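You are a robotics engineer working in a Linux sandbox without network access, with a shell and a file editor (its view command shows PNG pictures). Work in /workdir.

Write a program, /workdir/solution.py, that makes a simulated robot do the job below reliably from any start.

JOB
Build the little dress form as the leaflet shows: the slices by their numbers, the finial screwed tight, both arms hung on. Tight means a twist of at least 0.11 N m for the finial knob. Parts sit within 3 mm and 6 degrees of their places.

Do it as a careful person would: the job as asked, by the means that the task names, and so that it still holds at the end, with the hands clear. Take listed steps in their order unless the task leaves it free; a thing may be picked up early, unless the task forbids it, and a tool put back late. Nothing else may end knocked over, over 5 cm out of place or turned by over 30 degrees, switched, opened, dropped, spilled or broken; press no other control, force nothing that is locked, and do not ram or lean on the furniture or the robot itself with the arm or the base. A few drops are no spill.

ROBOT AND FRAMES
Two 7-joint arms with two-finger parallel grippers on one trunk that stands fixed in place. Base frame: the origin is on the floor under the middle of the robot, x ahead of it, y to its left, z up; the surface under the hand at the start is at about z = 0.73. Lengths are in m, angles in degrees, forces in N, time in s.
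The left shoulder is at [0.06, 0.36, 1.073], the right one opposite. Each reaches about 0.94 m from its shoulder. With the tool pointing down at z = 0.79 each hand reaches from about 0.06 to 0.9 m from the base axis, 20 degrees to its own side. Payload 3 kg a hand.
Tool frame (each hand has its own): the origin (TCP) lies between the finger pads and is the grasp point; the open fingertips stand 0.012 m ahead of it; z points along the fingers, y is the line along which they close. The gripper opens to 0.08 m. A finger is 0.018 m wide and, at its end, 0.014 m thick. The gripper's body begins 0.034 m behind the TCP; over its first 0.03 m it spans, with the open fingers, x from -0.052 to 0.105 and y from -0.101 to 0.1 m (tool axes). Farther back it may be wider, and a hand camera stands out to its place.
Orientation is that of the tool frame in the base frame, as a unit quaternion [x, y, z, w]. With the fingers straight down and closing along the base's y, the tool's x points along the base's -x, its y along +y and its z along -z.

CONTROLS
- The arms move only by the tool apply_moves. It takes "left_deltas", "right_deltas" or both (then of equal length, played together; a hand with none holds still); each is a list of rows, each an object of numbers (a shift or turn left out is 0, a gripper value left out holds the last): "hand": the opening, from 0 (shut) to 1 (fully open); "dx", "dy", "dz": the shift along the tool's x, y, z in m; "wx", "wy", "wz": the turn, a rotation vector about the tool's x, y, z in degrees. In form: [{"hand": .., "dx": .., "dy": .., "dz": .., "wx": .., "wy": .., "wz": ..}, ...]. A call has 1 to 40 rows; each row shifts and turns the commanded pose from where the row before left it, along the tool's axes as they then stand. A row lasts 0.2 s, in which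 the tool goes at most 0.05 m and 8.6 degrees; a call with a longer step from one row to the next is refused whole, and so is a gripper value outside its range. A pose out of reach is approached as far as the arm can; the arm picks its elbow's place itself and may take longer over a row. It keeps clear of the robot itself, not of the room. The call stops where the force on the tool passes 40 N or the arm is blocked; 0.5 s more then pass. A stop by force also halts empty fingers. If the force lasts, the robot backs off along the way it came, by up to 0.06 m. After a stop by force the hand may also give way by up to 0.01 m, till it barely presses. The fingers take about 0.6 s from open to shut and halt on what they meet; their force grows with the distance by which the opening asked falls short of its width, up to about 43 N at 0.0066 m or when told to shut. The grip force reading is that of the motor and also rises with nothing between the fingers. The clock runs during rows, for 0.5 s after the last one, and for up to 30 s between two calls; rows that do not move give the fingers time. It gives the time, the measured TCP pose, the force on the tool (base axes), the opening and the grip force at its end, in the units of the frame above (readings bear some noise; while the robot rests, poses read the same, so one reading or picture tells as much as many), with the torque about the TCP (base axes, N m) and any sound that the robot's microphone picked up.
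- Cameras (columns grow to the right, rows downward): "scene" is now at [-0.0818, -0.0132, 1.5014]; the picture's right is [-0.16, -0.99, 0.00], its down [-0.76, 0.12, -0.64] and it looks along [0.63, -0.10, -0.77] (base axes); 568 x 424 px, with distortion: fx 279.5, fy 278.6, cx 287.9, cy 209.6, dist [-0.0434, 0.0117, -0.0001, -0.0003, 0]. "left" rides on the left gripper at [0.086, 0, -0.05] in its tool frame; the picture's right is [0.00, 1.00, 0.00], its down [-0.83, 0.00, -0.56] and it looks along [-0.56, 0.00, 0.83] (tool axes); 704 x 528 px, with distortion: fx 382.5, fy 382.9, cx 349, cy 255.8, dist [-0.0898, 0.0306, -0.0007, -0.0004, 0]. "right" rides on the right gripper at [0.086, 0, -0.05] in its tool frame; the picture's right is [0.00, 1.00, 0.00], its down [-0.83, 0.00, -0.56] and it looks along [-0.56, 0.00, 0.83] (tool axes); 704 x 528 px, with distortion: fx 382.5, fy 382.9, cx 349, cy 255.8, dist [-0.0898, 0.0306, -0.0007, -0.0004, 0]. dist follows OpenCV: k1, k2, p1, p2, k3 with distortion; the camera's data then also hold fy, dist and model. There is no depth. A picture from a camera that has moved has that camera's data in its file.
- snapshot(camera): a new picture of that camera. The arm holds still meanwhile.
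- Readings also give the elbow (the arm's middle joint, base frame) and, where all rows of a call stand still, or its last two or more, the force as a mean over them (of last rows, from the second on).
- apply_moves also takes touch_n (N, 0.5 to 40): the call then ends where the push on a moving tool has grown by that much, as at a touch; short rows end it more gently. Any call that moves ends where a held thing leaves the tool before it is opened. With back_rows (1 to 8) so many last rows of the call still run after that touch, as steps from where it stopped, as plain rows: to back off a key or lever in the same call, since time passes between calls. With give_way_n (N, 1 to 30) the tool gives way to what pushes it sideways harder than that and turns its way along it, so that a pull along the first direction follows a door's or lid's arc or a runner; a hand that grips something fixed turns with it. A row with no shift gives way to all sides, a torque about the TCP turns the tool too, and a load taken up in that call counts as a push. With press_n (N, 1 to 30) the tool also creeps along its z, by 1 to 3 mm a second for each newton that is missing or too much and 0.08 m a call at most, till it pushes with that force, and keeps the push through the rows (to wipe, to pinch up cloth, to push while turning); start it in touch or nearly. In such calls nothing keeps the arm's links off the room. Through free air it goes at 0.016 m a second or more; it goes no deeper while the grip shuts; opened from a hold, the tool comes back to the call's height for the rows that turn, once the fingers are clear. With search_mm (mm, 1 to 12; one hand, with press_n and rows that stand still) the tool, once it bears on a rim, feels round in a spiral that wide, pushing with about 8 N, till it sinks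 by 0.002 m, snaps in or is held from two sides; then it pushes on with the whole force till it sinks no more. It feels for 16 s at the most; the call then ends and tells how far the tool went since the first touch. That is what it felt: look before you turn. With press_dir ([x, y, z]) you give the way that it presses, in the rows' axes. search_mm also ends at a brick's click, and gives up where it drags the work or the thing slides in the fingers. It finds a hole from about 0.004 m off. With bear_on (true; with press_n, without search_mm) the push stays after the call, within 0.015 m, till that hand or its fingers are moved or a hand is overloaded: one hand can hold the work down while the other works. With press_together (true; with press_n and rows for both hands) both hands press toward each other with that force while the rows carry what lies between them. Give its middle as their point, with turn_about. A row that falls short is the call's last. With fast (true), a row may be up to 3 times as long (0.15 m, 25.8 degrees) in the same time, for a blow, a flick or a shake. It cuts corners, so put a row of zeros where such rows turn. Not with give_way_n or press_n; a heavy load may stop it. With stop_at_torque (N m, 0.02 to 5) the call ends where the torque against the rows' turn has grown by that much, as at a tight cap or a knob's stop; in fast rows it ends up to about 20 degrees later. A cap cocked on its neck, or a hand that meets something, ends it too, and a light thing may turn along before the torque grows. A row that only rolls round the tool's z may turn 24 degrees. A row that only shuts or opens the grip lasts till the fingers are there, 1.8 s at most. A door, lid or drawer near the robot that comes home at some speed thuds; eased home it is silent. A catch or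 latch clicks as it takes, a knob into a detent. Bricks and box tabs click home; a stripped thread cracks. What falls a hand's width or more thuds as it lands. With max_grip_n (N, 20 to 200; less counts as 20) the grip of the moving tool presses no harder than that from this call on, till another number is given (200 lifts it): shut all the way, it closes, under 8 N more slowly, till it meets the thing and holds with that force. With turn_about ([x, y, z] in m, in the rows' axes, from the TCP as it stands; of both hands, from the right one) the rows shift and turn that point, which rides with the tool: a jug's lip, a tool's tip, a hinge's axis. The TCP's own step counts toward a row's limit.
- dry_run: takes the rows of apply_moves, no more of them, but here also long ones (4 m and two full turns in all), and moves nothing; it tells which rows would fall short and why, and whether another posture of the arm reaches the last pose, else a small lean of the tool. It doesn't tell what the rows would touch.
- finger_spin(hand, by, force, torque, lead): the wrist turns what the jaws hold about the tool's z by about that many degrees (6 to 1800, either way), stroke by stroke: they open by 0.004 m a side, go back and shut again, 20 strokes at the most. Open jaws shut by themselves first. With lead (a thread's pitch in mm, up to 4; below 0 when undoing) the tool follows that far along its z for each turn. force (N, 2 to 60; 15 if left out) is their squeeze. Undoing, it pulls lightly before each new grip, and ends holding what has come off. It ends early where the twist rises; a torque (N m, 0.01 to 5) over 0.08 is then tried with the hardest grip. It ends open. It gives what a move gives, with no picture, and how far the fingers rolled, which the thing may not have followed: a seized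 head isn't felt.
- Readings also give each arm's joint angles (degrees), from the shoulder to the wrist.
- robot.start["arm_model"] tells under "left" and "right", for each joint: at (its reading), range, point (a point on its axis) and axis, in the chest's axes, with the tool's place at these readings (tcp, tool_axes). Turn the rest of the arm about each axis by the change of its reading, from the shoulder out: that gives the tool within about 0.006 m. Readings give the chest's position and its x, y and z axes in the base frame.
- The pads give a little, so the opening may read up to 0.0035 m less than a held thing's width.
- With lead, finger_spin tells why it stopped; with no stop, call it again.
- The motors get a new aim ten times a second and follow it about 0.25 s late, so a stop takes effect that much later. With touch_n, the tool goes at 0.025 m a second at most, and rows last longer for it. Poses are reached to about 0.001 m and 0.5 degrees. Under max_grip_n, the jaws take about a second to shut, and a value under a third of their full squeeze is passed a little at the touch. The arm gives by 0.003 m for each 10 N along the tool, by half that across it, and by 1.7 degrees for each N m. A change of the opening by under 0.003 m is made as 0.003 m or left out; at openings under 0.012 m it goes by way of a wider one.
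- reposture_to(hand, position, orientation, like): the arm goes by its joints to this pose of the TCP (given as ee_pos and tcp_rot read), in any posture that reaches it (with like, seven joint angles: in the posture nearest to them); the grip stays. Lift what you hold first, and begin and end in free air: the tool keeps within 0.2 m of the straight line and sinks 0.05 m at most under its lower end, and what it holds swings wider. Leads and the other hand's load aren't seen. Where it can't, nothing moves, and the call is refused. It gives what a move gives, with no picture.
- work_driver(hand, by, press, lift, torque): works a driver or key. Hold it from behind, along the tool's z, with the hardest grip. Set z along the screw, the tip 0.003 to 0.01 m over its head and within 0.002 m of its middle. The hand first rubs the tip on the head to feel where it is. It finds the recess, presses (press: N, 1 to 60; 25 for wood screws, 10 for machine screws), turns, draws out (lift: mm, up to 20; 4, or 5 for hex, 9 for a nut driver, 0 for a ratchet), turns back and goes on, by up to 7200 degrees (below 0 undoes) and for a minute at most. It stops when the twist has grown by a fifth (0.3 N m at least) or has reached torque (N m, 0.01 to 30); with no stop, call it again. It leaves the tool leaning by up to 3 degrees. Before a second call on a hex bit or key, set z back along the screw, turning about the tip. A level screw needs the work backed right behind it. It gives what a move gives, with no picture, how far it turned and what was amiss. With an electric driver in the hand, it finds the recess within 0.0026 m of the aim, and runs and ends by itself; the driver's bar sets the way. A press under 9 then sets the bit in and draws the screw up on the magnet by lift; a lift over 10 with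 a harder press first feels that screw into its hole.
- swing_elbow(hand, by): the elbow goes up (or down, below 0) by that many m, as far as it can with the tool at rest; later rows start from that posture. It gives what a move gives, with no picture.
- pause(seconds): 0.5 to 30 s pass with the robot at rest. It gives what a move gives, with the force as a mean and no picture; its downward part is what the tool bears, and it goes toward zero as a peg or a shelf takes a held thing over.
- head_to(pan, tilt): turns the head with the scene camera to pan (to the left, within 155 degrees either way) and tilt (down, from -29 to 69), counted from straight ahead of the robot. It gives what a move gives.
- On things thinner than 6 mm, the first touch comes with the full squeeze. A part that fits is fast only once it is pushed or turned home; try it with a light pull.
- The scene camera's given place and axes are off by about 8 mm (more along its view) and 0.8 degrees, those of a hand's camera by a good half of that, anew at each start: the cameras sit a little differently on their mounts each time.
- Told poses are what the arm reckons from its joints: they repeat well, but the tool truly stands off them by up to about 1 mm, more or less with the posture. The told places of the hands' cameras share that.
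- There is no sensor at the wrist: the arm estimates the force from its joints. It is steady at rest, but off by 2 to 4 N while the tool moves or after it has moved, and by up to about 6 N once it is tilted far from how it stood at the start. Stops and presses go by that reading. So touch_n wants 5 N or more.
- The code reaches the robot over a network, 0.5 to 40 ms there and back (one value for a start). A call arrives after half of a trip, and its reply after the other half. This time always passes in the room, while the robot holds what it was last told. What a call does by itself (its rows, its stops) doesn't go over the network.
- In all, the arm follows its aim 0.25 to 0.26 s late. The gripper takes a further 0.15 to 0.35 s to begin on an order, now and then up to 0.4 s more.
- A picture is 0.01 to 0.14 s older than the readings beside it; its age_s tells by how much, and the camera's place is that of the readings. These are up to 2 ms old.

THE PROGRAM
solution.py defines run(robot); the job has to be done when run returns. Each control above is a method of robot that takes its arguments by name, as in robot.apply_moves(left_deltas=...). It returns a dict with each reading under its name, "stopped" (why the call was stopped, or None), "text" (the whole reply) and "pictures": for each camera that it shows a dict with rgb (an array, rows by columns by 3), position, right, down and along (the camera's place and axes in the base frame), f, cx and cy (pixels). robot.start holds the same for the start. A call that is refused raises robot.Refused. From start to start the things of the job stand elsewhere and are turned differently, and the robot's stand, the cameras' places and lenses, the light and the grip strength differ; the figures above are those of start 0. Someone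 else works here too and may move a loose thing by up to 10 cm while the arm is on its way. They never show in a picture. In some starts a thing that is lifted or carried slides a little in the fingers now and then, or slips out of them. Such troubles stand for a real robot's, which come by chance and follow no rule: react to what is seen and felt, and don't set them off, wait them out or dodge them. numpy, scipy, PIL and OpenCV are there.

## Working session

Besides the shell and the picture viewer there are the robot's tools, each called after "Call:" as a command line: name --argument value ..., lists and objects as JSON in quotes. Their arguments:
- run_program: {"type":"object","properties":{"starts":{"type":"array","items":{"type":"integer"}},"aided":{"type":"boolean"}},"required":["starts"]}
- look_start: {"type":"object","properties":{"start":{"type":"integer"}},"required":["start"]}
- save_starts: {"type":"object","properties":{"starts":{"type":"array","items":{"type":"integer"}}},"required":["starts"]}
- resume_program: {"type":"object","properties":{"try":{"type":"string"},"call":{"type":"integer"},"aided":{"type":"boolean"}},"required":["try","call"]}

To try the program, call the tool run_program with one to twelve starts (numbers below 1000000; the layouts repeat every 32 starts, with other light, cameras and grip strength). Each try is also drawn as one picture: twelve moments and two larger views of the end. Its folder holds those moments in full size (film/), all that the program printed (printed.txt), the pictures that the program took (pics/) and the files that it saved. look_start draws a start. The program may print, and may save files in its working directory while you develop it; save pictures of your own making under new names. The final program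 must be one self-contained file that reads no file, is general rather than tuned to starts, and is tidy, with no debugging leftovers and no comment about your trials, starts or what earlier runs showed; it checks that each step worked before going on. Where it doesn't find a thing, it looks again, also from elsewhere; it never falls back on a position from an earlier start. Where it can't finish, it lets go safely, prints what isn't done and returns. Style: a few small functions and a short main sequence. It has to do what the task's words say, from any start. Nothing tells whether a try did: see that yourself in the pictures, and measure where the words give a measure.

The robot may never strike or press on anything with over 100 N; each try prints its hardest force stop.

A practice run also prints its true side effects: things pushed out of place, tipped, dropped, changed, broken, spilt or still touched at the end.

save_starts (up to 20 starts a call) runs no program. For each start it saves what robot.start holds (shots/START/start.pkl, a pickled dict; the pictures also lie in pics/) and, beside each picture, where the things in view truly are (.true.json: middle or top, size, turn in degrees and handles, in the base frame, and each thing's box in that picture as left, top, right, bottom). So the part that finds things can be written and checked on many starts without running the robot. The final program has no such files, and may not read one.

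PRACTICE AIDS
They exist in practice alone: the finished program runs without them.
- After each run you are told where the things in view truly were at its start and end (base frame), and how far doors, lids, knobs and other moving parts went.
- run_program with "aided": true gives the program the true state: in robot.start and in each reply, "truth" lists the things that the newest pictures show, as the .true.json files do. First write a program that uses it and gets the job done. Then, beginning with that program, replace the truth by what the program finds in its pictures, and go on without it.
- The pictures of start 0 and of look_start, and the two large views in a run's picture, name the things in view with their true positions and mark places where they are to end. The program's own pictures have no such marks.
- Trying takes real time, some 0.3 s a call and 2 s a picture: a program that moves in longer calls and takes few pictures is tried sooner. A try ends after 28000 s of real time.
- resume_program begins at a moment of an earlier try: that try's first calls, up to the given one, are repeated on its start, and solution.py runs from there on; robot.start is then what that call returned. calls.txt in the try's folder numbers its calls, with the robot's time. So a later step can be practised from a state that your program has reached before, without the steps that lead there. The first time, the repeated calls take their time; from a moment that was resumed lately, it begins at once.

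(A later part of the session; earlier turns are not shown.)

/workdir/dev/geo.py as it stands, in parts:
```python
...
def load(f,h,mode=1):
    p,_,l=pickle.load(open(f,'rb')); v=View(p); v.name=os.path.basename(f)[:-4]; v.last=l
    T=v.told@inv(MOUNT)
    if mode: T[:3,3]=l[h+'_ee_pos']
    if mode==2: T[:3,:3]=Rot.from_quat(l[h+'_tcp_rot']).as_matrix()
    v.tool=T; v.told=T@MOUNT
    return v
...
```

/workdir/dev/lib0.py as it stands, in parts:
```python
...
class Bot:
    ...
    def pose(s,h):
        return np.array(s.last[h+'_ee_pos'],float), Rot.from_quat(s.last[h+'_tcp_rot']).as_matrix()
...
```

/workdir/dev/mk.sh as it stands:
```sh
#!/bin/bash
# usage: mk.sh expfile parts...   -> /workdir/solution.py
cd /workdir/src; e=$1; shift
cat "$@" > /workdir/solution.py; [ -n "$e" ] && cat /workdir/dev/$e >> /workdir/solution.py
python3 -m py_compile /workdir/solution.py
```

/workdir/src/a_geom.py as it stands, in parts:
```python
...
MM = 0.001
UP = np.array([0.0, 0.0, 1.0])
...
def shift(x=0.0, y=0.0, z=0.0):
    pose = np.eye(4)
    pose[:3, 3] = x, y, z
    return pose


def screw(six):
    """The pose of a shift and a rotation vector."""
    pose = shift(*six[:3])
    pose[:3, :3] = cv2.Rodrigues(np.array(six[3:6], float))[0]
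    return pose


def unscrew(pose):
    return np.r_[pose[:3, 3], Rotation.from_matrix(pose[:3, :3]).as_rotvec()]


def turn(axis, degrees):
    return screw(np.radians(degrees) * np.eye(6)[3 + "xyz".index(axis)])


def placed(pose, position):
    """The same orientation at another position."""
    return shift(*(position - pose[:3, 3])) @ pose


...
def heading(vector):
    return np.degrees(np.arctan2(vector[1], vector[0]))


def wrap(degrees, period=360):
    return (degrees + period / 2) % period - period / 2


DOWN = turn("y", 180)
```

View /workdir/dev/m.png

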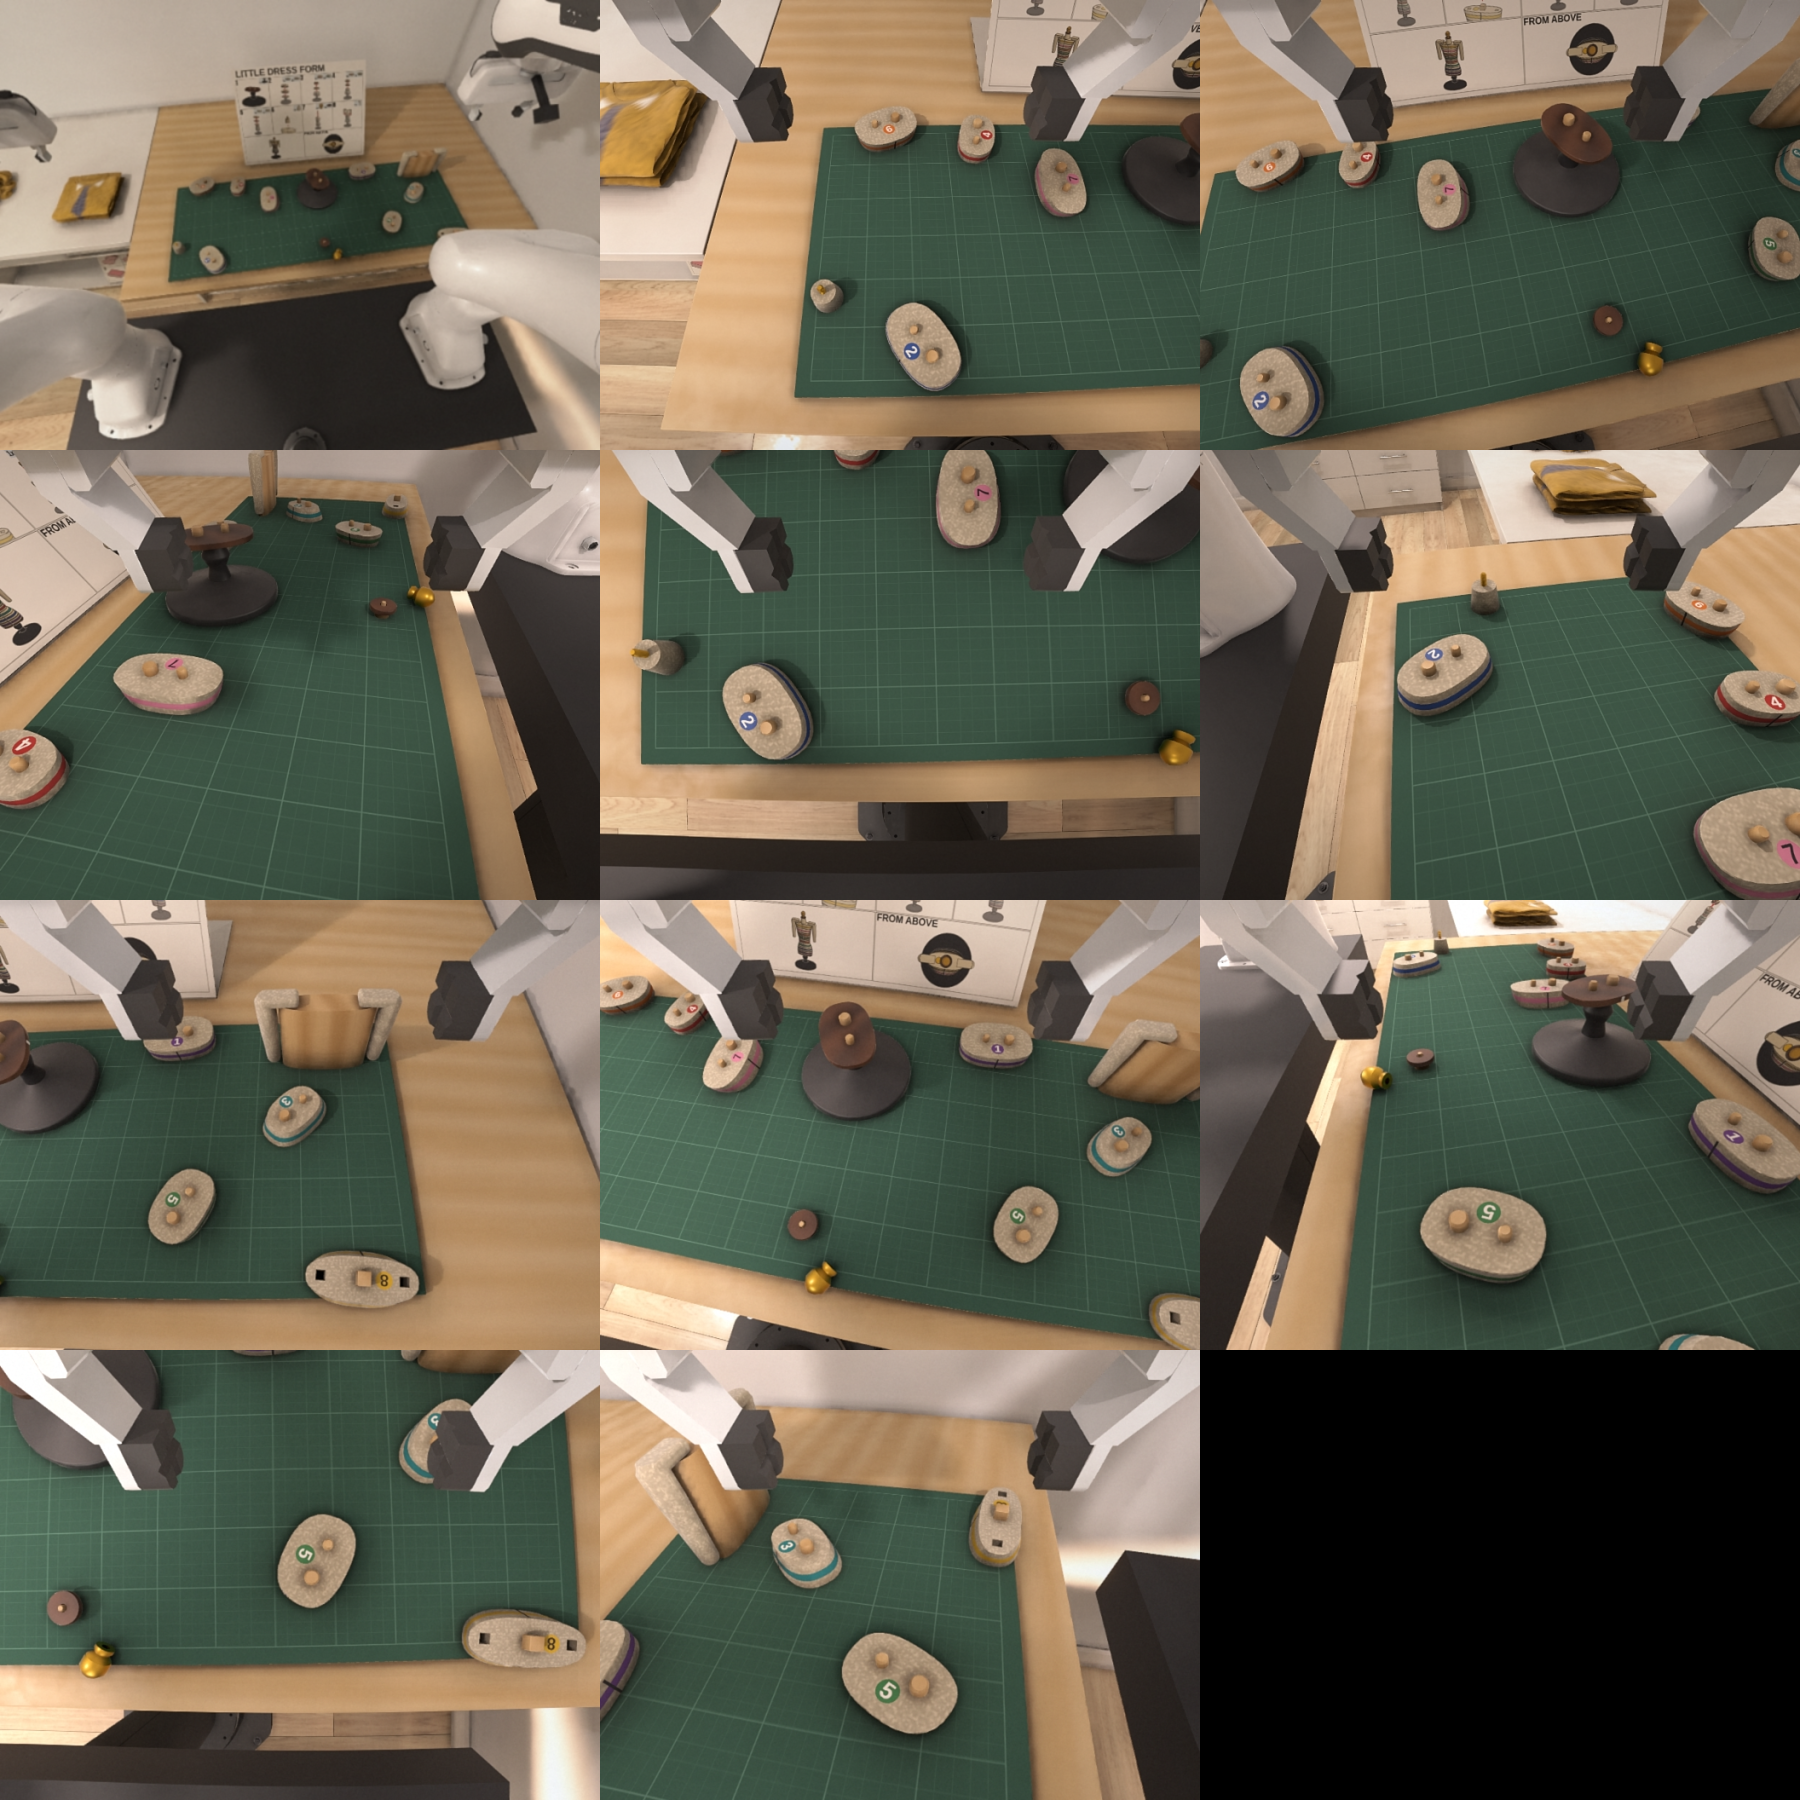

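```bash
cd /workdir; python3 - <<'E'
import pickle
s=pickle.load(open('shots/0/start.pkl','rb'))
print(s.keys())
import pprint
pprint.pprint(s['arm_model'],width=200,compact=True)
E
head -20 runs/005_start0/calls.txt; ls runs/005_start0 | head -60; cat dev/lib0.py | head -70
```

```text
dict_keys(['stopped', 'text', 'time', 'left_ee_pos', 'left_tcp_rot', 'left_ft_force', 'left_wrist_torque', 'left_finger_gap', 'left_grip_force', 'left_joint angles', 'left_elbow', 'right_ee_pos', 'right_tcp_rot', 'right_ft_force', 'right_wrist_torque', 'right_finger_gap', 'right_grip_force', 'right_joint angles', 'right_elbow', 'chest position', 'chest axes', 'head pan, tilt', 'pictures', 'arm_model'])
{'left': {'at': [17.96, 20.57, 2.56, 93.47, -0.91, 66.12, 20.85],
          'axis': [[0.0, 0.0, -1.0], [0.3083, 0.9513, 0.0], [-0.3343, 0.1083, -0.9362], [0.3477, 0.9375, -0.0157], [-0.8541, 0.3236, 0.4071], [0.3539, 0.9353, -0.0011], [0.0028, 0.0002, 1.0]],
          'point': [[0.06, 0.36, 0.0], [0.06, 0.36, 0.0], [0.1656, 0.3258, 0.2958], [0.2379, 0.2985, 0.2669], [0.5978, 0.1636, 0.1859], [0.5978, 0.1636, 0.1859], [0.6798, 0.1325, 0.0787]],
          'range': [[-164.0, 164.0], [-99.0, 99.0], [-164.0, 164.0], [6.0, 174.0], [-164.0, 164.0], [-33.0, 179.0], [-209.0, 119.0]],
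          'slides': [False, False, False, False, False, False, False],
          'tcp': [0.6795, 0.1325, -0.0213],
          'tool_axes': [[-1.0, -0.0021, 0.0028], [-0.0021, 1.0, -0.0002], [-0.0028, -0.0002, -1.0]]},
 'right': {'at': [0.93, -32.32, 0.79, 151.54, 0.5, 60.77, 1.34],
           'axis': [[0.0, 0.0, 1.0], [-0.0162, 0.9999, 0.0], [-0.5346, -0.0087, 0.8451], [-0.0278, 0.9996, -0.0073], [0.8725, 0.0207, -0.4882], [-0.0236, 0.9997, 0.0003], [0.0002, 0.0003, -1.0]],
           'point': [[0.06, -0.36, 0.0], [0.06, -0.36, 0.0], [-0.1089, -0.3627, 0.267], [-0.0392, -0.3605, 0.3111], [0.336, -0.3509, 0.1957], [0.336, -0.3509, 0.1957], [0.424, -0.3488, 0.0887]],
           'range': [[-164.0, 164.0], [-99.0, 99.0], [-164.0, 164.0], [6.0, 174.0], [-164.0, 164.0], [-33.0, 179.0], [-209.0, 119.0]],
           'slides': [False, False, False, False, False, False, False],
           'tcp': [0.4241, -0.3487, -0.0113],
           'tool_axes': [[-1.0, -0.0002, -0.0002], [-0.0002, 1.0, 0.0003], [0.0002, 0.0003, -1.0]]}}
1 1.8 s apply_moves
2 3.8 s apply_moves
3 5.3 s apply_moves
4 6.0 s apply_moves
5 6.7 s apply_moves
6 7.4 s apply_moves
7 8.1 s apply_moves
8 8.8 s apply_moves
9 9.6 s apply_moves
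10 10.3 s apply_moves
11 11.0 s apply_moves
12 11.7 s apply_moves
13 12.4 s apply_moves
14 13.1 s apply_moves
15 13.8 s apply_moves
16 14.5 s apply_moves
17 15.2 s apply_moves
18 15.9 s apply_moves
19 16.7 s apply_moves
20 18.2 s apply_moves
arm_grip.pkl
arm_grip.png
arm_pre.pkl
arm_pre.png
arm_u1.pkl
arm_u1.png
arm_u2.pkl
arm_u2.png
arm_u3.pkl
arm_u3.png
calls.txt
film
film.png
formk_grip.pkl
formk_grip.png
formk_own.pkl
formk_own.png
formk_pre.pkl
formk_pre.png
formk_u1.pkl
formk_u1.png
formk_u2.pkl
formk_u2.png
formk_u3.pkl
formk_u3.png
hem e_grip.pkl
hem e_grip.png
hem e_own.pkl
hem e_own.png
hem e_pre.pkl
hem e_pre.png
hem e_u1.pkl
hem e_u1.png
hem e_u2.pkl
hem e_u2.png
hem e_u3.pkl
hem e_u3.png
neckc_grip.pkl
neckc_grip.png
neckc_own.pkl
neckc_own.png
neckc_pre.pkl
neckc_pre.png
neckc_u1.pkl
neckc_u1.png
neckc_u2.pkl
neckc_u2.png
neckc_u3.pkl
neckc_u3.png
pics
printed.txt
shoue_grip.pkl
shoue_grip.png
shoue_own.pkl
shoue_own.png
shoue_pre.pkl
shoue_pre.png
shoue_u1.pkl
shoue_u1.png
shoue_u2.pkl
import numpy as np, cv2, pickle
from scipy.spatial.transform import Rotation as Rot, Slerp
DOWN=np.diag([-1.,1.,-1.])
def Rz(d): return Rot.from_euler('z',d,degrees=True).as_matrix()
def Ry(d): return Rot.from_euler('y',d,degrees=True).as_matrix()
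def Rx(d): return Rot.from_euler('x',d,degrees=True).as_matrix()
class Bot:
    def __init__(s,robot):
        s.r=robot; s.last=robot.start; s.n=0
    def pose(s,h):
        return np.array(s.last[h+'_ee_pos'],float), Rot.from_quat(s.last[h+'_tcp_rot']).as_matrix()
    def rows(s,h,p,R,step=0.048,ang=8.4,hand=None):
        p0,R0=s.pose(h)
        rv=Rot.from_matrix(R0.T@R).as_rotvec()
        n=int(max(1,np.ceil(np.linalg.norm(p-p0)/step),np.ceil(np.degrees(np.linalg.norm(rv))/ang)))
        out=[];Rc=R0
        for i in range(n):
            d=Rc.T@(p-p0)/n; w=np.degrees(rv)/n
            row=dict(dx=d[0],dy=d[1],dz=d[2],wx=w[0],wy=w[1],wz=w[2])
            if hand is not None: row['hand']=hand
            out.append({k:float(v) for k,v in row.items()}); Rc=Rc@Rot.from_rotvec(rv/n).as_matrix()
        return out
    def go(s,h,p,R,step=0.048,hand=None,**kw):
        p=np.array(p,float)
        rows=s.rows(h,p,R,step,hand=hand)+[{'dx':0}]*3
        for i in range(0,len(rows),40):
            s.last=s.r.apply_moves(**{h+'_deltas':rows[i:i+40]},**kw)
        q,Q=s.pose(h)
        print('go',h,p.round(4),'err mm',((q-p)*1e3).round(1),'deg %.2f'%np.degrees(Rot.from_matrix(Q.T@R).magnitude()),s.last['stopped'],'t',s.last['time'],'j',s.last[h+'_joint angles'],'F',s.last[h+'_ft_force'])
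        return s.last
    def snap(s,c,name):
        r=s.r.snapshot(camera=c); pic=r['pictures'][c]
        cv2.imwrite(name+'.png',pic['rgb'][...,::-1]); pickle.dump((pic,r.get('truth'),{k:v for k,v in s.last.items() if k!='pictures'}),open(name+'.pkl','wb'))
        return pic
    def lookat(s,h,target,dist,yaw,pitch):
        """pitch: camera's angle below the horizon; yaw: heading"""
        R=Rz(yaw)@Ry(pitch-56)@DOWN
        along=R@np.array([-0.56,0,0.83]); cam=np.array(target)-dist*along
        return s.go(h,cam-R@np.array([0.086,0,-0.05]),R)
```

```bash
cd /workdir; cat > src/b_hand.py <<'E'


# ---------------------------------------------------------------- the hands

def swing_twist(pose):
    """Splits a tool's orientation into its lean (a rotation vector) and its yaw."""
    rotation = Rotation.from_matrix((pose @ DOWN)[:3, :3])
    yaw = 2 * np.arctan2(*rotation.as_quat()[2:])
    return (rotation * Rotation.from_rotvec(-yaw * UP)).as_rotvec(), np.degrees(yaw)


def glide(start, goal, step=0.045, spin=None):
    """The poses of a straight move, one for each row; spin is its change of yaw."""
    (lean, yaw), (last_lean, last_yaw) = swing_twist(start), swing_twist(goal)
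    spin = wrap(last_yaw - yaw) if spin is None else spin
    way = goal[:3, 3] - start[:3, 3]
    degrees = np.hypot(spin, np.degrees(norm(last_lean - lean)))
    count = int(np.ceil(max(norm(way) / step, degrees / 7, 1e-3)))
    return [screw(np.r_[start[:3, 3] + share * way, lean + share * (last_lean - lean)])
            @ turn("z", yaw + share * spin) @ DOWN for share in np.arange(1, count + 1) / count]


def rows_through(poses):
    steps = [unscrew(inv(a) @ b) for a, b in zip(poses, poses[1:])]
    return [dict(zip(("dx", "dy", "dz", "wx", "wy", "wz"),
                     np.r_[step[:3], np.degrees(step[3:])].tolist())) for step in steps]


class Hand:
    """One arm with its gripper and camera."""

    def __init__(self, robot, side):
        self.robot, self.side = robot, side
        self.sign = 1 if side == "left" else -1
        self.shoulder = np.array([0.06, 0.36 * self.sign, 1.073])
        self.read(robot.start)
        self.aim = self.pose

    def read(self, reply):
        self.reply, self.stopped = reply, reply["stopped"]
        self.pose = shift(*reply[self.side + "_ee_pos"])
        self.pose[:3, :3] = Rotation.from_quat(reply[self.side + "_tcp_rot"]).as_matrix()
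        self.gap = reply[self.side + "_finger_gap"]
        self.force = np.array(reply[self.side + "_ft_force"])

    def play(self, rows, **options):
        self.read(self.robot.apply_moves(**{self.side + "_deltas": rows}, **options))

    def follow(self, poses, rest=2, **options):
        """Runs through the poses and stands still for some rows; True if nothing stopped it."""
        poses = [self.aim] + poses + poses[-1:] * rest
        for first in range(0, len(poses) - 1, 40):
            part = poses[first:first + 41]
            self.play(rows_through(part), **options)
            self.aim = self.pose if self.stopped or "press_n" in options else part[-1]
            if self.stopped:
                return False
        return True

    def move(self, goal, step=0.045, **options):
        return self.follow(glide(self.aim, goal, step), **options)

    def bearing(self, pose):
        return heading(pose[:3, 3] - self.shoulder)

    def roll(self, pose):
        """How far the wrist stands from the middle of its range at that pose."""
        return wrap(swing_twist(pose)[1] - self.bearing(pose) + 45 * self.sign)

    def spin(self, start, goal):
        return self.roll(goal) - self.roll(start) + self.bearing(goal) - self.bearing(start)

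    def fingers(self, gap, **options):
        self.play([{"hand": float(np.clip(gap / 0.08, 0, 1))}], **options)
E
cat > dev/x_common.py <<'E'

import pickle
MOUNT = shift(0.086, 0, -0.05) @ turn("y", -34.2) @ turn("z", 90)
LOG = open("log.txt", "w")
def log(*a): print(*a, file=LOG, flush=True)
OUT = [(43,26,29),(44,27,30),(40,25,27),(32,22,21),(33,23,21),(37,29,23),(40,33,25),(46,25,24),(50,19,20)]
NAMES = "hem hip belly waist midriff rib bust shoulder".split()
def lookat(target, dist, yaw, pitch):
    T = shift(*target) @ turn("z", yaw) @ turn("y", pitch - 55.8) @ DOWN @ placed(MOUNT, np.zeros(3))
    return T @ shift(z=-dist) @ inv(MOUNT)
def find(truth, name): return [t for t in truth if t["name"].startswith(name)]
def slice_pose(t, k):
    f, b = max(OUT[k][1], OUT[k+1][1]), max(OUT[k][2], OUT[k+1][2])
    return shift(*t["centre"]) @ turn("z", t["yaw"]) @ shift(0, -(b - f) / 2 * MM, -t["size"][2] / 2)
def show(h, tag, T=None):
    e = unscrew((h.aim if T is None else T) ); d = (h.pose[:3,3] - e[:3]) * 1e3
    log(tag, h.side, "err", d.round(2), "F", h.force, "M", h.reply[h.side + "_wrist_torque"], "gap", h.gap, h.reply[h.side + "_grip_force"], "t", h.reply["time"], h.stopped or "")
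def travel(h, goal, z):
    a = placed(h.aim, np.r_[h.aim[:2, 3], max(z, h.aim[2, 3])]); b = placed(goal, np.r_[goal[:2, 3], max(z, goal[2, 3])])
    ok = h.follow(glide(h.aim, a) + glide(a, b, spin=h.spin(a, b)) + glide(b, goal))
    if not ok or norm(h.pose[:3,3] - goal[:3,3]) > 0.003: show(h, "TRAVEL", goal); log(h.reply[h.side + "_joint angles"])
def park(h): travel(h, shift(0.36, 0.46 * h.sign, 1.12) @ DOWN, 1.1)
def snap(h, name=None, cam=None):
    r = h.robot.snapshot(camera=cam or h.side); pic = r["pictures"][cam or h.side]
    if name:
        cv2.imwrite(name + ".png", pic["rgb"][..., ::-1]); pickle.dump((pic, r.get("truth"), {k: v for k, v in h.reply.items() if k != "pictures"}), open(name + ".pkl", "wb"))
    return r.get("truth")
E
cat > dev/e_mech.py <<'E'
def run(robot):
    H = {s: Hand(robot, s) for s in ("left", "right")}
    for h in H.values(): park(h)
    T0 = snap(H["left"], cam="scene") + robot.start["truth"]
    t = find(T0, "dress form stand")[0]; S = shift(*t["centre"][:2], 0.814) @ turn("z", t["yaw"])
    last = None
    for k, n in enumerate(NAMES):
        P = slice_pose(find(T0, n)[0], k); goal = S @ shift(z=0.02 * k)
        h = H["left" if P[1, 3] > S[1, 3] else "right"]
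        if last not in (None, h): park(last)
        last = h
        peg = k in (1, 2, 4) 
        mid = (OUT[k][2] + OUT[k+1][2] - OUT[k][1] - OUT[k+1][1]) / 4 * MM
        opts = [shift(0.001, 0, 0.033) @ turn("z", a) @ DOWN for a in (90, -90)] if peg else [shift(0, mid, 0.0145) @ turn("z", a) @ DOWN for a in (0, 180)]
        G = min(opts, key=lambda G: max(abs(h.roll(P @ G)), abs(h.roll(goal @ G))))
        log("==", n, h.side, "peg" if peg else "side", h.roll(P @ G), h.roll(goal @ G))
        z = goal[2, 3] + 0.06
        h.fingers(0.055 if peg else 0.078); travel(h, shift(z=0.04) @ P @ G, z); snap(h, n + "_pre")
        h.move(P @ G, 0.02); h.fingers(0, max_grip_n=30); show(h, "grip"); snap(h, n + "_grip")
        travel(h, shift(z=0.03) @ goal @ G, z); tr = snap(h, n + "_over"); show(h, "over")
        Q = slice_pose(find(tr, n)[0], k); log("inhand", (unscrew(inv(G) @ inv(Q) @ h.pose) * [1e3,1e3,1e3,57.3,57.3,57.3]).round(1), find(tr, n)[0]["tilt"])
        offs = [(0, 0)]
        if k in (0, 1, 6): offs = [(1, 0), (-1, 0), (2, 0), (-2, 0), (0, 1), (0, -1), (0, 2), (0, -2), (0, 0)]
        for dx, dy in offs:
            g = goal @ shift(dx * MM, dy * MM) @ G
            h.move(shift(z=0.011) @ g, 0.02); show(h, "hover %s %s" % (dx, dy))
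            h.move(shift(z=-0.003) @ g, 0.002, rest=0, touch_n=7); show(h, "  touch", g)
            h.follow([h.aim] * 6, press_n=10); show(h, "  press", g)
            if (dx, dy) != (0, 0): h.move(shift(z=0.011) @ h.aim, 0.005)
        if h.pose[2, 3] - g[2, 3] > 0.002:
            h.follow([h.aim] * 4, press_n=10, search_mm=4); show(h, "  search", g); log(h.reply["text"][:400])
        snap(h, n + "_in")
        h.fingers(h.gap + 0.016); h.move(shift(z=0.05) @ h.aim); tr = snap(h, n + "_done"); log(find(tr, n), find(tr, "dress form stand"))
    park(last)
E
dev/mk.sh x_common.py a_geom.py b_hand.py; cat dev/e_mech.py >> solution.py
```

```text
(no output)
```

Call:
run_program --starts '[1]' --aided true

```text
start 1: the program ran to its end; ended at 390 s after 228 calls; force stops 2, the hardest at 40 N; side effects: none; picture: runs/008_start1/film.png
truly, at the start (base frame, m): dress form stand middle [0.496, -0.126, 0.78], turned 25.0 degrees; hem slice middle [0.563, -0.288, 0.753], turned -84.0 degrees; hip slice middle [0.301, 0.198, 0.753], turned -145.0 degrees; belly slice middle [0.453, -0.436, 0.753], turned 136.0 degrees; waist slice middle [0.551, 0.124, 0.753], turned -10.0 degrees; midriff slice middle [0.349, -0.327, 0.753], turned 154.0 degrees; rib slice middle [0.566, 0.239, 0.753], turned -66.0 degrees; bust slice middle [0.483, 0.026, 0.753], turned 0.0 degrees; shoulder slice middle [0.285, -0.497, 0.754], turned 85.0 degrees; form neck middle [0.347, 0.295, 0.759], turned -70.0 degrees; neck disc middle [0.311, -0.119, 0.749], turned -89.0 degrees; form arm middle [0.534, -0.519, 0.797], turned -89.0 degrees; form arm middle [0.531, -0.42, 0.797], turned 91.0 degrees; finial knob middle [0.267, -0.148, 0.75], turned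 -32.0 degrees; green work board middle [0.426, -0.116, 0.782], turned -89.0 degrees; dress form leaflet middle [0.75, -0.11, 0.863], turned -91.0 degrees
truly, at the end (base frame, m): dress form stand middle [0.496, -0.126, 0.78], turned 25.0 degrees; hem slice middle [0.502, -0.294, 0.753], turned -88.0 degrees; hip slice middle [0.301, 0.198, 0.753], turned -145.0 degrees; belly slice middle [0.454, -0.436, 0.753], turned 136.0 degrees; waist slice middle [0.482, -0.106, 0.828], turned 25.0 degrees; midriff slice middle [0.35, -0.328, 0.753], turned 154.0 degrees; rib slice middle [0.415, -0.085, 0.759], turned -90.0 degrees; bust slice middle [0.554, -0.083, 0.781], turned 63.0 degrees; shoulder slice middle [0.45, -0.203, 0.761], turned 37.0 degrees; form neck middle [0.348, 0.295, 0.759], turned -70.0 degrees; neck disc middle [0.311, -0.119, 0.749], turned -89.0 degrees; form arm middle [0.534, -0.519, 0.797], turned -89.0 degrees; form arm middle [0.532, -0.42, 0.797], turned 91.0 degrees; finial knob middle [0.267, -0.146, 0.75], turned 58.0 degrees; green work board middle [0.426, -0.117, 0.782], turned -89.0 degrees; dress form leaflet middle [0.75, -0.11, 0.863], turned -91.0 degrees
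```

```bash
cd /workdir/runs/008_start1; cut -c1-220 log.txt | head -70
```

```text
== hem right side 42.85395114486056 131.604286877268
grip right err [ 0.1 -0.1  0. ] F [-0.8 -0.7  1.6] M [-0.09, 0.0, 0.09] gap 0.0 16.5 t 13.8 
over right err [ 0.13  0.24 -0.1 ] F [0.2 1.6 0. ] M [-0.24, 0.15, 0.07] gap 0.0 16.1 t 18.9 
inhand [-1.697e+02  6.000e-01 -1.049e+02 -3.000e-01  1.000e-01 -1.130e+02] 0
hover 1 0 right err [ 0.63 -0.28  0.6 ] F [ 0.  -0.2 -1.3] M [0.03, 0.2, 0.04] gap 0.0 16.4 t 20.1 
  touch right err [ 0.33 -0.28  5.9 ] F [0.  0.  1.9] M [-0.11, -0.15, 0.19] gap 0.0 16.8 t 21.6 stopped in row 5 (right hand): the force on the tool changed by as much as was asked; the commanded pose now lies on the ro
  press right err [ 0.63 -0.08  5.8 ] F [-0.9 -1.9 11.1] M [-0.15, -0.17, 0.21] gap 0.0 16.3 t 23.8 
hover -1 0 right err [-0.56  0.36 -3.3 ] F [ 1.4 -0.2  2.2] M [-0.18, 0.31, 0.31] gap 0.0 16.9 t 26.4 
  touch right err [-0.26  0.16 -2.  ] F [0.9 0.7 3. ] M [-0.21, 0.12, 0.19] gap 0.0 16.6 t 28.6 stopped in row 8 (right hand): the force on the tool changed by as much as was asked; the commanded pose now lies on the row
  press right err [-0.16  0.16 -2.  ] F [-0.7  0.1  8. ] M [-0.29, 0.08, 0.16] gap 0.0 16.7 t 30.7 
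hover 2 0 right err [-0.68 -0.2  -2.9 ] F [0.3 1.  1.5] M [-0.4, 0.17, -0.05] gap 0.0 16.6 t 33.4 
  touch right err [-0.78 -0.2   5.8 ] F [-1.3  0.4  0.2] M [-0.16, -0.07, 0.15] gap 0.0 16.8 t 34.9 stopped in row 5 (right hand): the force on the tool changed by as much as was asked; the commanded pose now lies on the
  press right err [-0.78 -0.2   5.8 ] F [-5.  -1.8 10. ] M [-0.17, -0.1, 0.15] gap 0.0 16.2 t 37.0 
hover -2 0 right err [ 0.15 -0.01 -4.2 ] F [-0.7 -0.8  1.6] M [0.08, 0.18, 0.09] gap 0.0 16.8 t 39.7 
  touch right err [ 0.85  0.69 -2.1 ] F [1.6 0.7 2.1] M [-0.26, 0.19, 0.09] gap 0.0 16.2 t 41.9 stopped in row 8 (right hand): the force on the tool changed by as much as was asked; the commanded pose now lies on the row
  press right err [ 0.95  0.69 -2.1 ] F [-0.8 -1.   9.2] M [-0.14, 0.21, 0.08] gap 0.0 16.4 t 44.1 
hover 0 1 right err [-0.34 -0.37 -3.6 ] F [ 0.3  1.8 -0.7] M [-0.31, 0.05, -0.16] gap 0.0 16.9 t 46.8 
  touch right err [-0.64 -0.27 -2.1 ] F [-0.3 -2.3  2.1] M [0.16, 0.06, 0.13] gap 0.0 16.6 t 48.7 stopped in row 7 (right hand): the force on the tool changed by as much as was asked; the commanded pose now lies on the r
  press right err [-0.64 -0.27 -2.1 ] F [-3.8 -3.8 12.1] M [0.04, -0.01, 0.11] gap 0.0 16.7 t 50.9 
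hover 0 -1 right err [ 0.21 -0.15 -3.3 ] F [ 0.3 -0.2  0.8] M [-0.12, 0.07, 0.02] gap 0.0 16.7 t 53.6 
  touch right err [-0.39 -0.55  2.  ] F [-1.6  1.2  1.5] M [-0.42, 0.05, 0.18] gap 0.0 16.4 t 55.1 stopped in row 5 (right hand): the force on the tool changed by as much as was asked; the commanded pose now lies on the 
  press right err [-0.39 -0.65 -2.2 ] F [-7.9 -2.  11.7] M [-0.25, -0.06, 0.1] gap 0.0 16.7 t 57.2 
hover 0 2 right err [ 0.98  0.33 -2.5 ] F [-0.9  1.5  1.5] M [-0.24, 0.0, -0.08] gap 0.0 16.6 t 59.9 
  touch right err [0.58 0.03 5.9 ] F [ 1.8 -0.2  1. ] M [-0.13, 0.21, 0.16] gap 0.0 16.2 t 61.5 stopped in row 5 (right hand): the force on the tool changed by as much as was asked; the commanded pose now lies on the row
  press right err [-0.42 -0.17 -1.4 ] F [-5.8 -0.7  3.2] M [-0.44, -0.02, 0.14] gap 0.0 16.7 t 63.6 
hover 0 -2 right err [ 0.89  0.65 -0.9 ] F [-0.3  0.5  1.3] M [-0.11, -0.1, -0.01] gap 0.0 16.4 t 66.3 
  touch right err [0.89 0.95 5.8 ] F [ 0.4 -1.6  1.2] M [-0.15, 0.0, 0.08] gap 0.0 16.6 t 68.0 stopped in row 6 (right hand): the force on the tool changed by as much as was asked; the commanded pose now lies on the row'
  press right err [1.19 1.05 5.8 ] F [-2.9 -1.3 10.7] M [-0.12, -0.03, 0.11] gap 0.0 16.7 t 70.1 
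hover 0 0 right err [-0.47 -0.76 -3.7 ] F [0.4 0.1 1. ] M [-0.29, 0.22, 0.15] gap 0.0 15.9 t 72.8 
  touch right err [-0.57 -0.46 -2.3 ] F [-0.3  1.2  2.5] M [-0.29, -0.06, 0.18] gap 0.0 16.3 t 75.1 stopped in row 8 (right hand): the force on the tool changed by as much as was asked; the commanded pose now lies on the
  press right err [-0.47 -0.46 -2.3 ] F [-2.5 -0.3  9.5] M [-0.37, -0.04, 0.2] gap 0.0 16.8 t 77.2 
[{'name': 'hem slice', 'centre': [0.502, -0.294, 0.753], 'size': [0.088, 0.057, 0.028], 'yaw': -88.0, 'tilt': 0, 'foot_top_z': [0.739, 0.767]}] [{'name': 'dress form stand', 'centre': [0.496, -0.126, 0.78], 'size': [0.13
== hip left peg 23.987022484329373 -151.9798232002231
grip left err [ 0.38 -0.36 39.2 ] F [-0.7 -0.2  0.3] M [-0.02, -0.14, 0.03] gap 0.0 16.3 t 95.4 
TRAVEL left err [-13.51  24.88  38.4 ] F [-1.6  0.1 -0.7] M [0.01, -0.17, -0.06] gap 0.0 16.6 t 102.4 
[163.6, -74.2, -91.7, 103.9, -75.2, 84.4, -144.1]
over left err [-13.51  24.88  38.4 ] F [-1.6  0.1 -0.7] M [0.01, -0.17, -0.06] gap 0.0 16.6 t 102.4 
inhand [-350.8  -20.9 -163.4   -0.4    0.   175.8] 0
hover 1 0 left err [-13.51  24.25  38.8 ] F [ 0.4 -0.7  0.7] M [0.03, 0.08, 0.03] gap 0.0 16.5 t 103.6 
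  touch left err [-13.21  24.85  35.5 ] F [-0.3  0.6  0.1] M [-0.03, 0.12, 0.14] gap 0.0 16.6 t 105.8 
  press left err [-13.31  24.95   5.3 ] F [ 0.2 -2.  -0.1] M [0.3, 0.09, 0.1] gap 0.0 16.4 t 107.9 
hover -1 0 left err [-10.8  25.9   5.5] F [-0.1 -0.3 -0.1] M [0.14, 0.2, -0.04] gap 0.0 17.3 t 110.2 
  touch left err [-10.6  25.9   2.5] F [-0.9 -2.  -0.8] M [0.13, -0.06, 0.14] gap 0.0 17.1 t 112.3 
  press left err [-10.7  25.5 -26. ] F [-0.6 -2.4  0.5] M [0.41, -0.07, 0.18] gap 0.0 16.3 t 114.5 
hover 2 0 left err [-13.12  24.93 -25.7 ] F [-1.5 -0.9  0.1] M [0.24, -0.09, -0.18] gap 0.0 16.5 t 116.8 
  touch left err [-12.32  24.73 -28.4 ] F [ 0.4 -1.5 -0.1] M [0.18, 0.11, -0.06] gap 0.0 16.4 t 118.9 
  press left err [-12.42  24.53 -40.8 ] F [-0.7  2.9  9.6] M [0.08, 0.15, 0.25] gap 0.0 16.8 t 121.0 
hover -2 0 left err [ -8.89  26.82 -44.1 ] F [ 0.7 -0.4  0.9] M [0.15, 0.08, -0.03] gap 0.0 16.5 t 123.3 
  touch left err [ -8.59  26.42 -40.8 ] F [ 0.  -0.1  0.8] M [0.02, 0.18, 0.05] gap 0.0 15.9 t 125.3 stopped in row 7 (left hand): the force on the tool changed by as much as was asked; the commanded pose now lies on the
  press left err [ -8.59  26.52 -40.8 ] F [-1.2  2.   9.1] M [0.01, 0.29, 0.03] gap 0.0 16.4 t 127.5 
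hover 0 1 left err [-10.08  24.87 -43.8 ] F [ 0.6 -0.6 -1.4] M [0.15, 0.0, -0.15] gap 0.0 16.1 t 129.8 
  touch left err [ -9.98  24.77 -40.8 ] F [ 0.1 -0.6  0.5] M [0.17, 0.08, 0.12] gap 0.0 16.8 t 131.8 stopped in row 7 (left hand): the force on the tool changed by as much as was asked; the commanded pose now lies on the
  press left err [ -9.98  24.87 -40.8 ] F [-1.1  1.2  8.6] M [0.16, 0.18, 0.12] gap 0.0 16.8 t 133.9 
hover 0 -1 left err [-10.53  26.18 -43.9 ] F [ 0.1 -0.3  0.5] M [0.19, -0.09, -0.08] gap 0.0 16.7 t 136.2 
  touch left err [-10.93  25.98 -40.9 ] F [ 0.3 -1.   0.2] M [0.16, 0.05, 0.09] gap 0.0 16.7 t 138.3 stopped in row 8 (left hand): the force on the tool changed by as much as was asked; the commanded pose now lies on the
  press left err [-10.93  25.98 -40.9 ] F [-0.9  0.8  8.5] M [0.18, 0.12, 0.08] gap 0.0 16.5 t 140.5 
hover 0 2 left err [ -9.66  23.66 -44.6 ] F [1.6 0.6 0.9] M [-0.09, 0.28, 0.04] gap 0.0 16.3 t 142.7 
  touch left err [ -9.46  23.26 -40.9 ] F [ 0.6 -0.6  0.1] M [0.18, 0.05, 0.24] gap 0.0 16.2 t 144.9 stopped in row 8 (left hand): the force on the tool changed by as much as was asked; the commanded pose now lies on the
  press left err [ -9.46  23.26 -40.9 ] F [-1.   1.8 10.4] M [0.18, 0.15, 0.25] gap 0.0 16.5 t 147.0 
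hover 0 -2 left err [-10.25  26.99 -44.9 ] F [ 0.1 -2.4 -1.4] M [0.12, 0.13, 0.02] gap 0.0 16.4 t 149.3 
  touch left err [-10.55  27.09 -40.8 ] F [ 0.6 -0.6  1.6] M [0.07, 0.12, 0.0] gap 0.0 16.2 t 151.1 stopped in row 7 (left hand): the force on the tool changed by as much as was asked; the commanded pose now lies on the 
  press left err [-10.55  27.09 -40.8 ] F [-0.5  1.5 10. ] M [0.06, 0.21, -0.02] gap 0.0 15.9 t 153.3 
hover 0 0 left err [-10.01  25.08 -43.6 ] F [-0.1 -0.2 -2.1] M [0.14, -0.04, -0.13] gap 0.0 16.3 t 155.6 
  touch left err [ -9.61  25.08 -40.8 ] F [ 0.5 -0.3  1.2] M [0.24, 0.17, 0.33] gap 0.0 16.8 t 157.6 stopped in row 7 (left hand): the force on the tool changed by as much as was asked; the commanded pose now lies on the
  press left err [ -9.61  25.08 -40.8 ] F [-0.7  1.6  9.4] M [0.25, 0.28, 0.32] gap 0.0 17.1 t 159.7 
[{'name': 'hip slice', 'centre': [0.301, 0.198, 0.753], 'size': [0.088, 0.057, 0.028], 'yaw': -145.0, 'tilt': 0, 'foot_top_z': [0.739, 0.767]}] [{'name': 'dress form stand', 'centre': [0.496, -0.126, 0.78], 'size': [0.13
TRAVEL left err [ 0.7  0.8 -4.9] F [ 0.1 -0.4  0.5] M [0.06, 0.07, 0.01] gap 0.016 0.1 t 172.3 
[36.9, -62.2, -41.0, 148.8, -35.7, 86.9, 17.0]
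== belly right peg 11.7468063590035 -138.21583737875352
grip right err [-0.3  0.1  0.1] F [-3.6  3.5  4.1] M [-0.58, -0.4, 0.12] gap 0.0 15.9 t 179.4 
```

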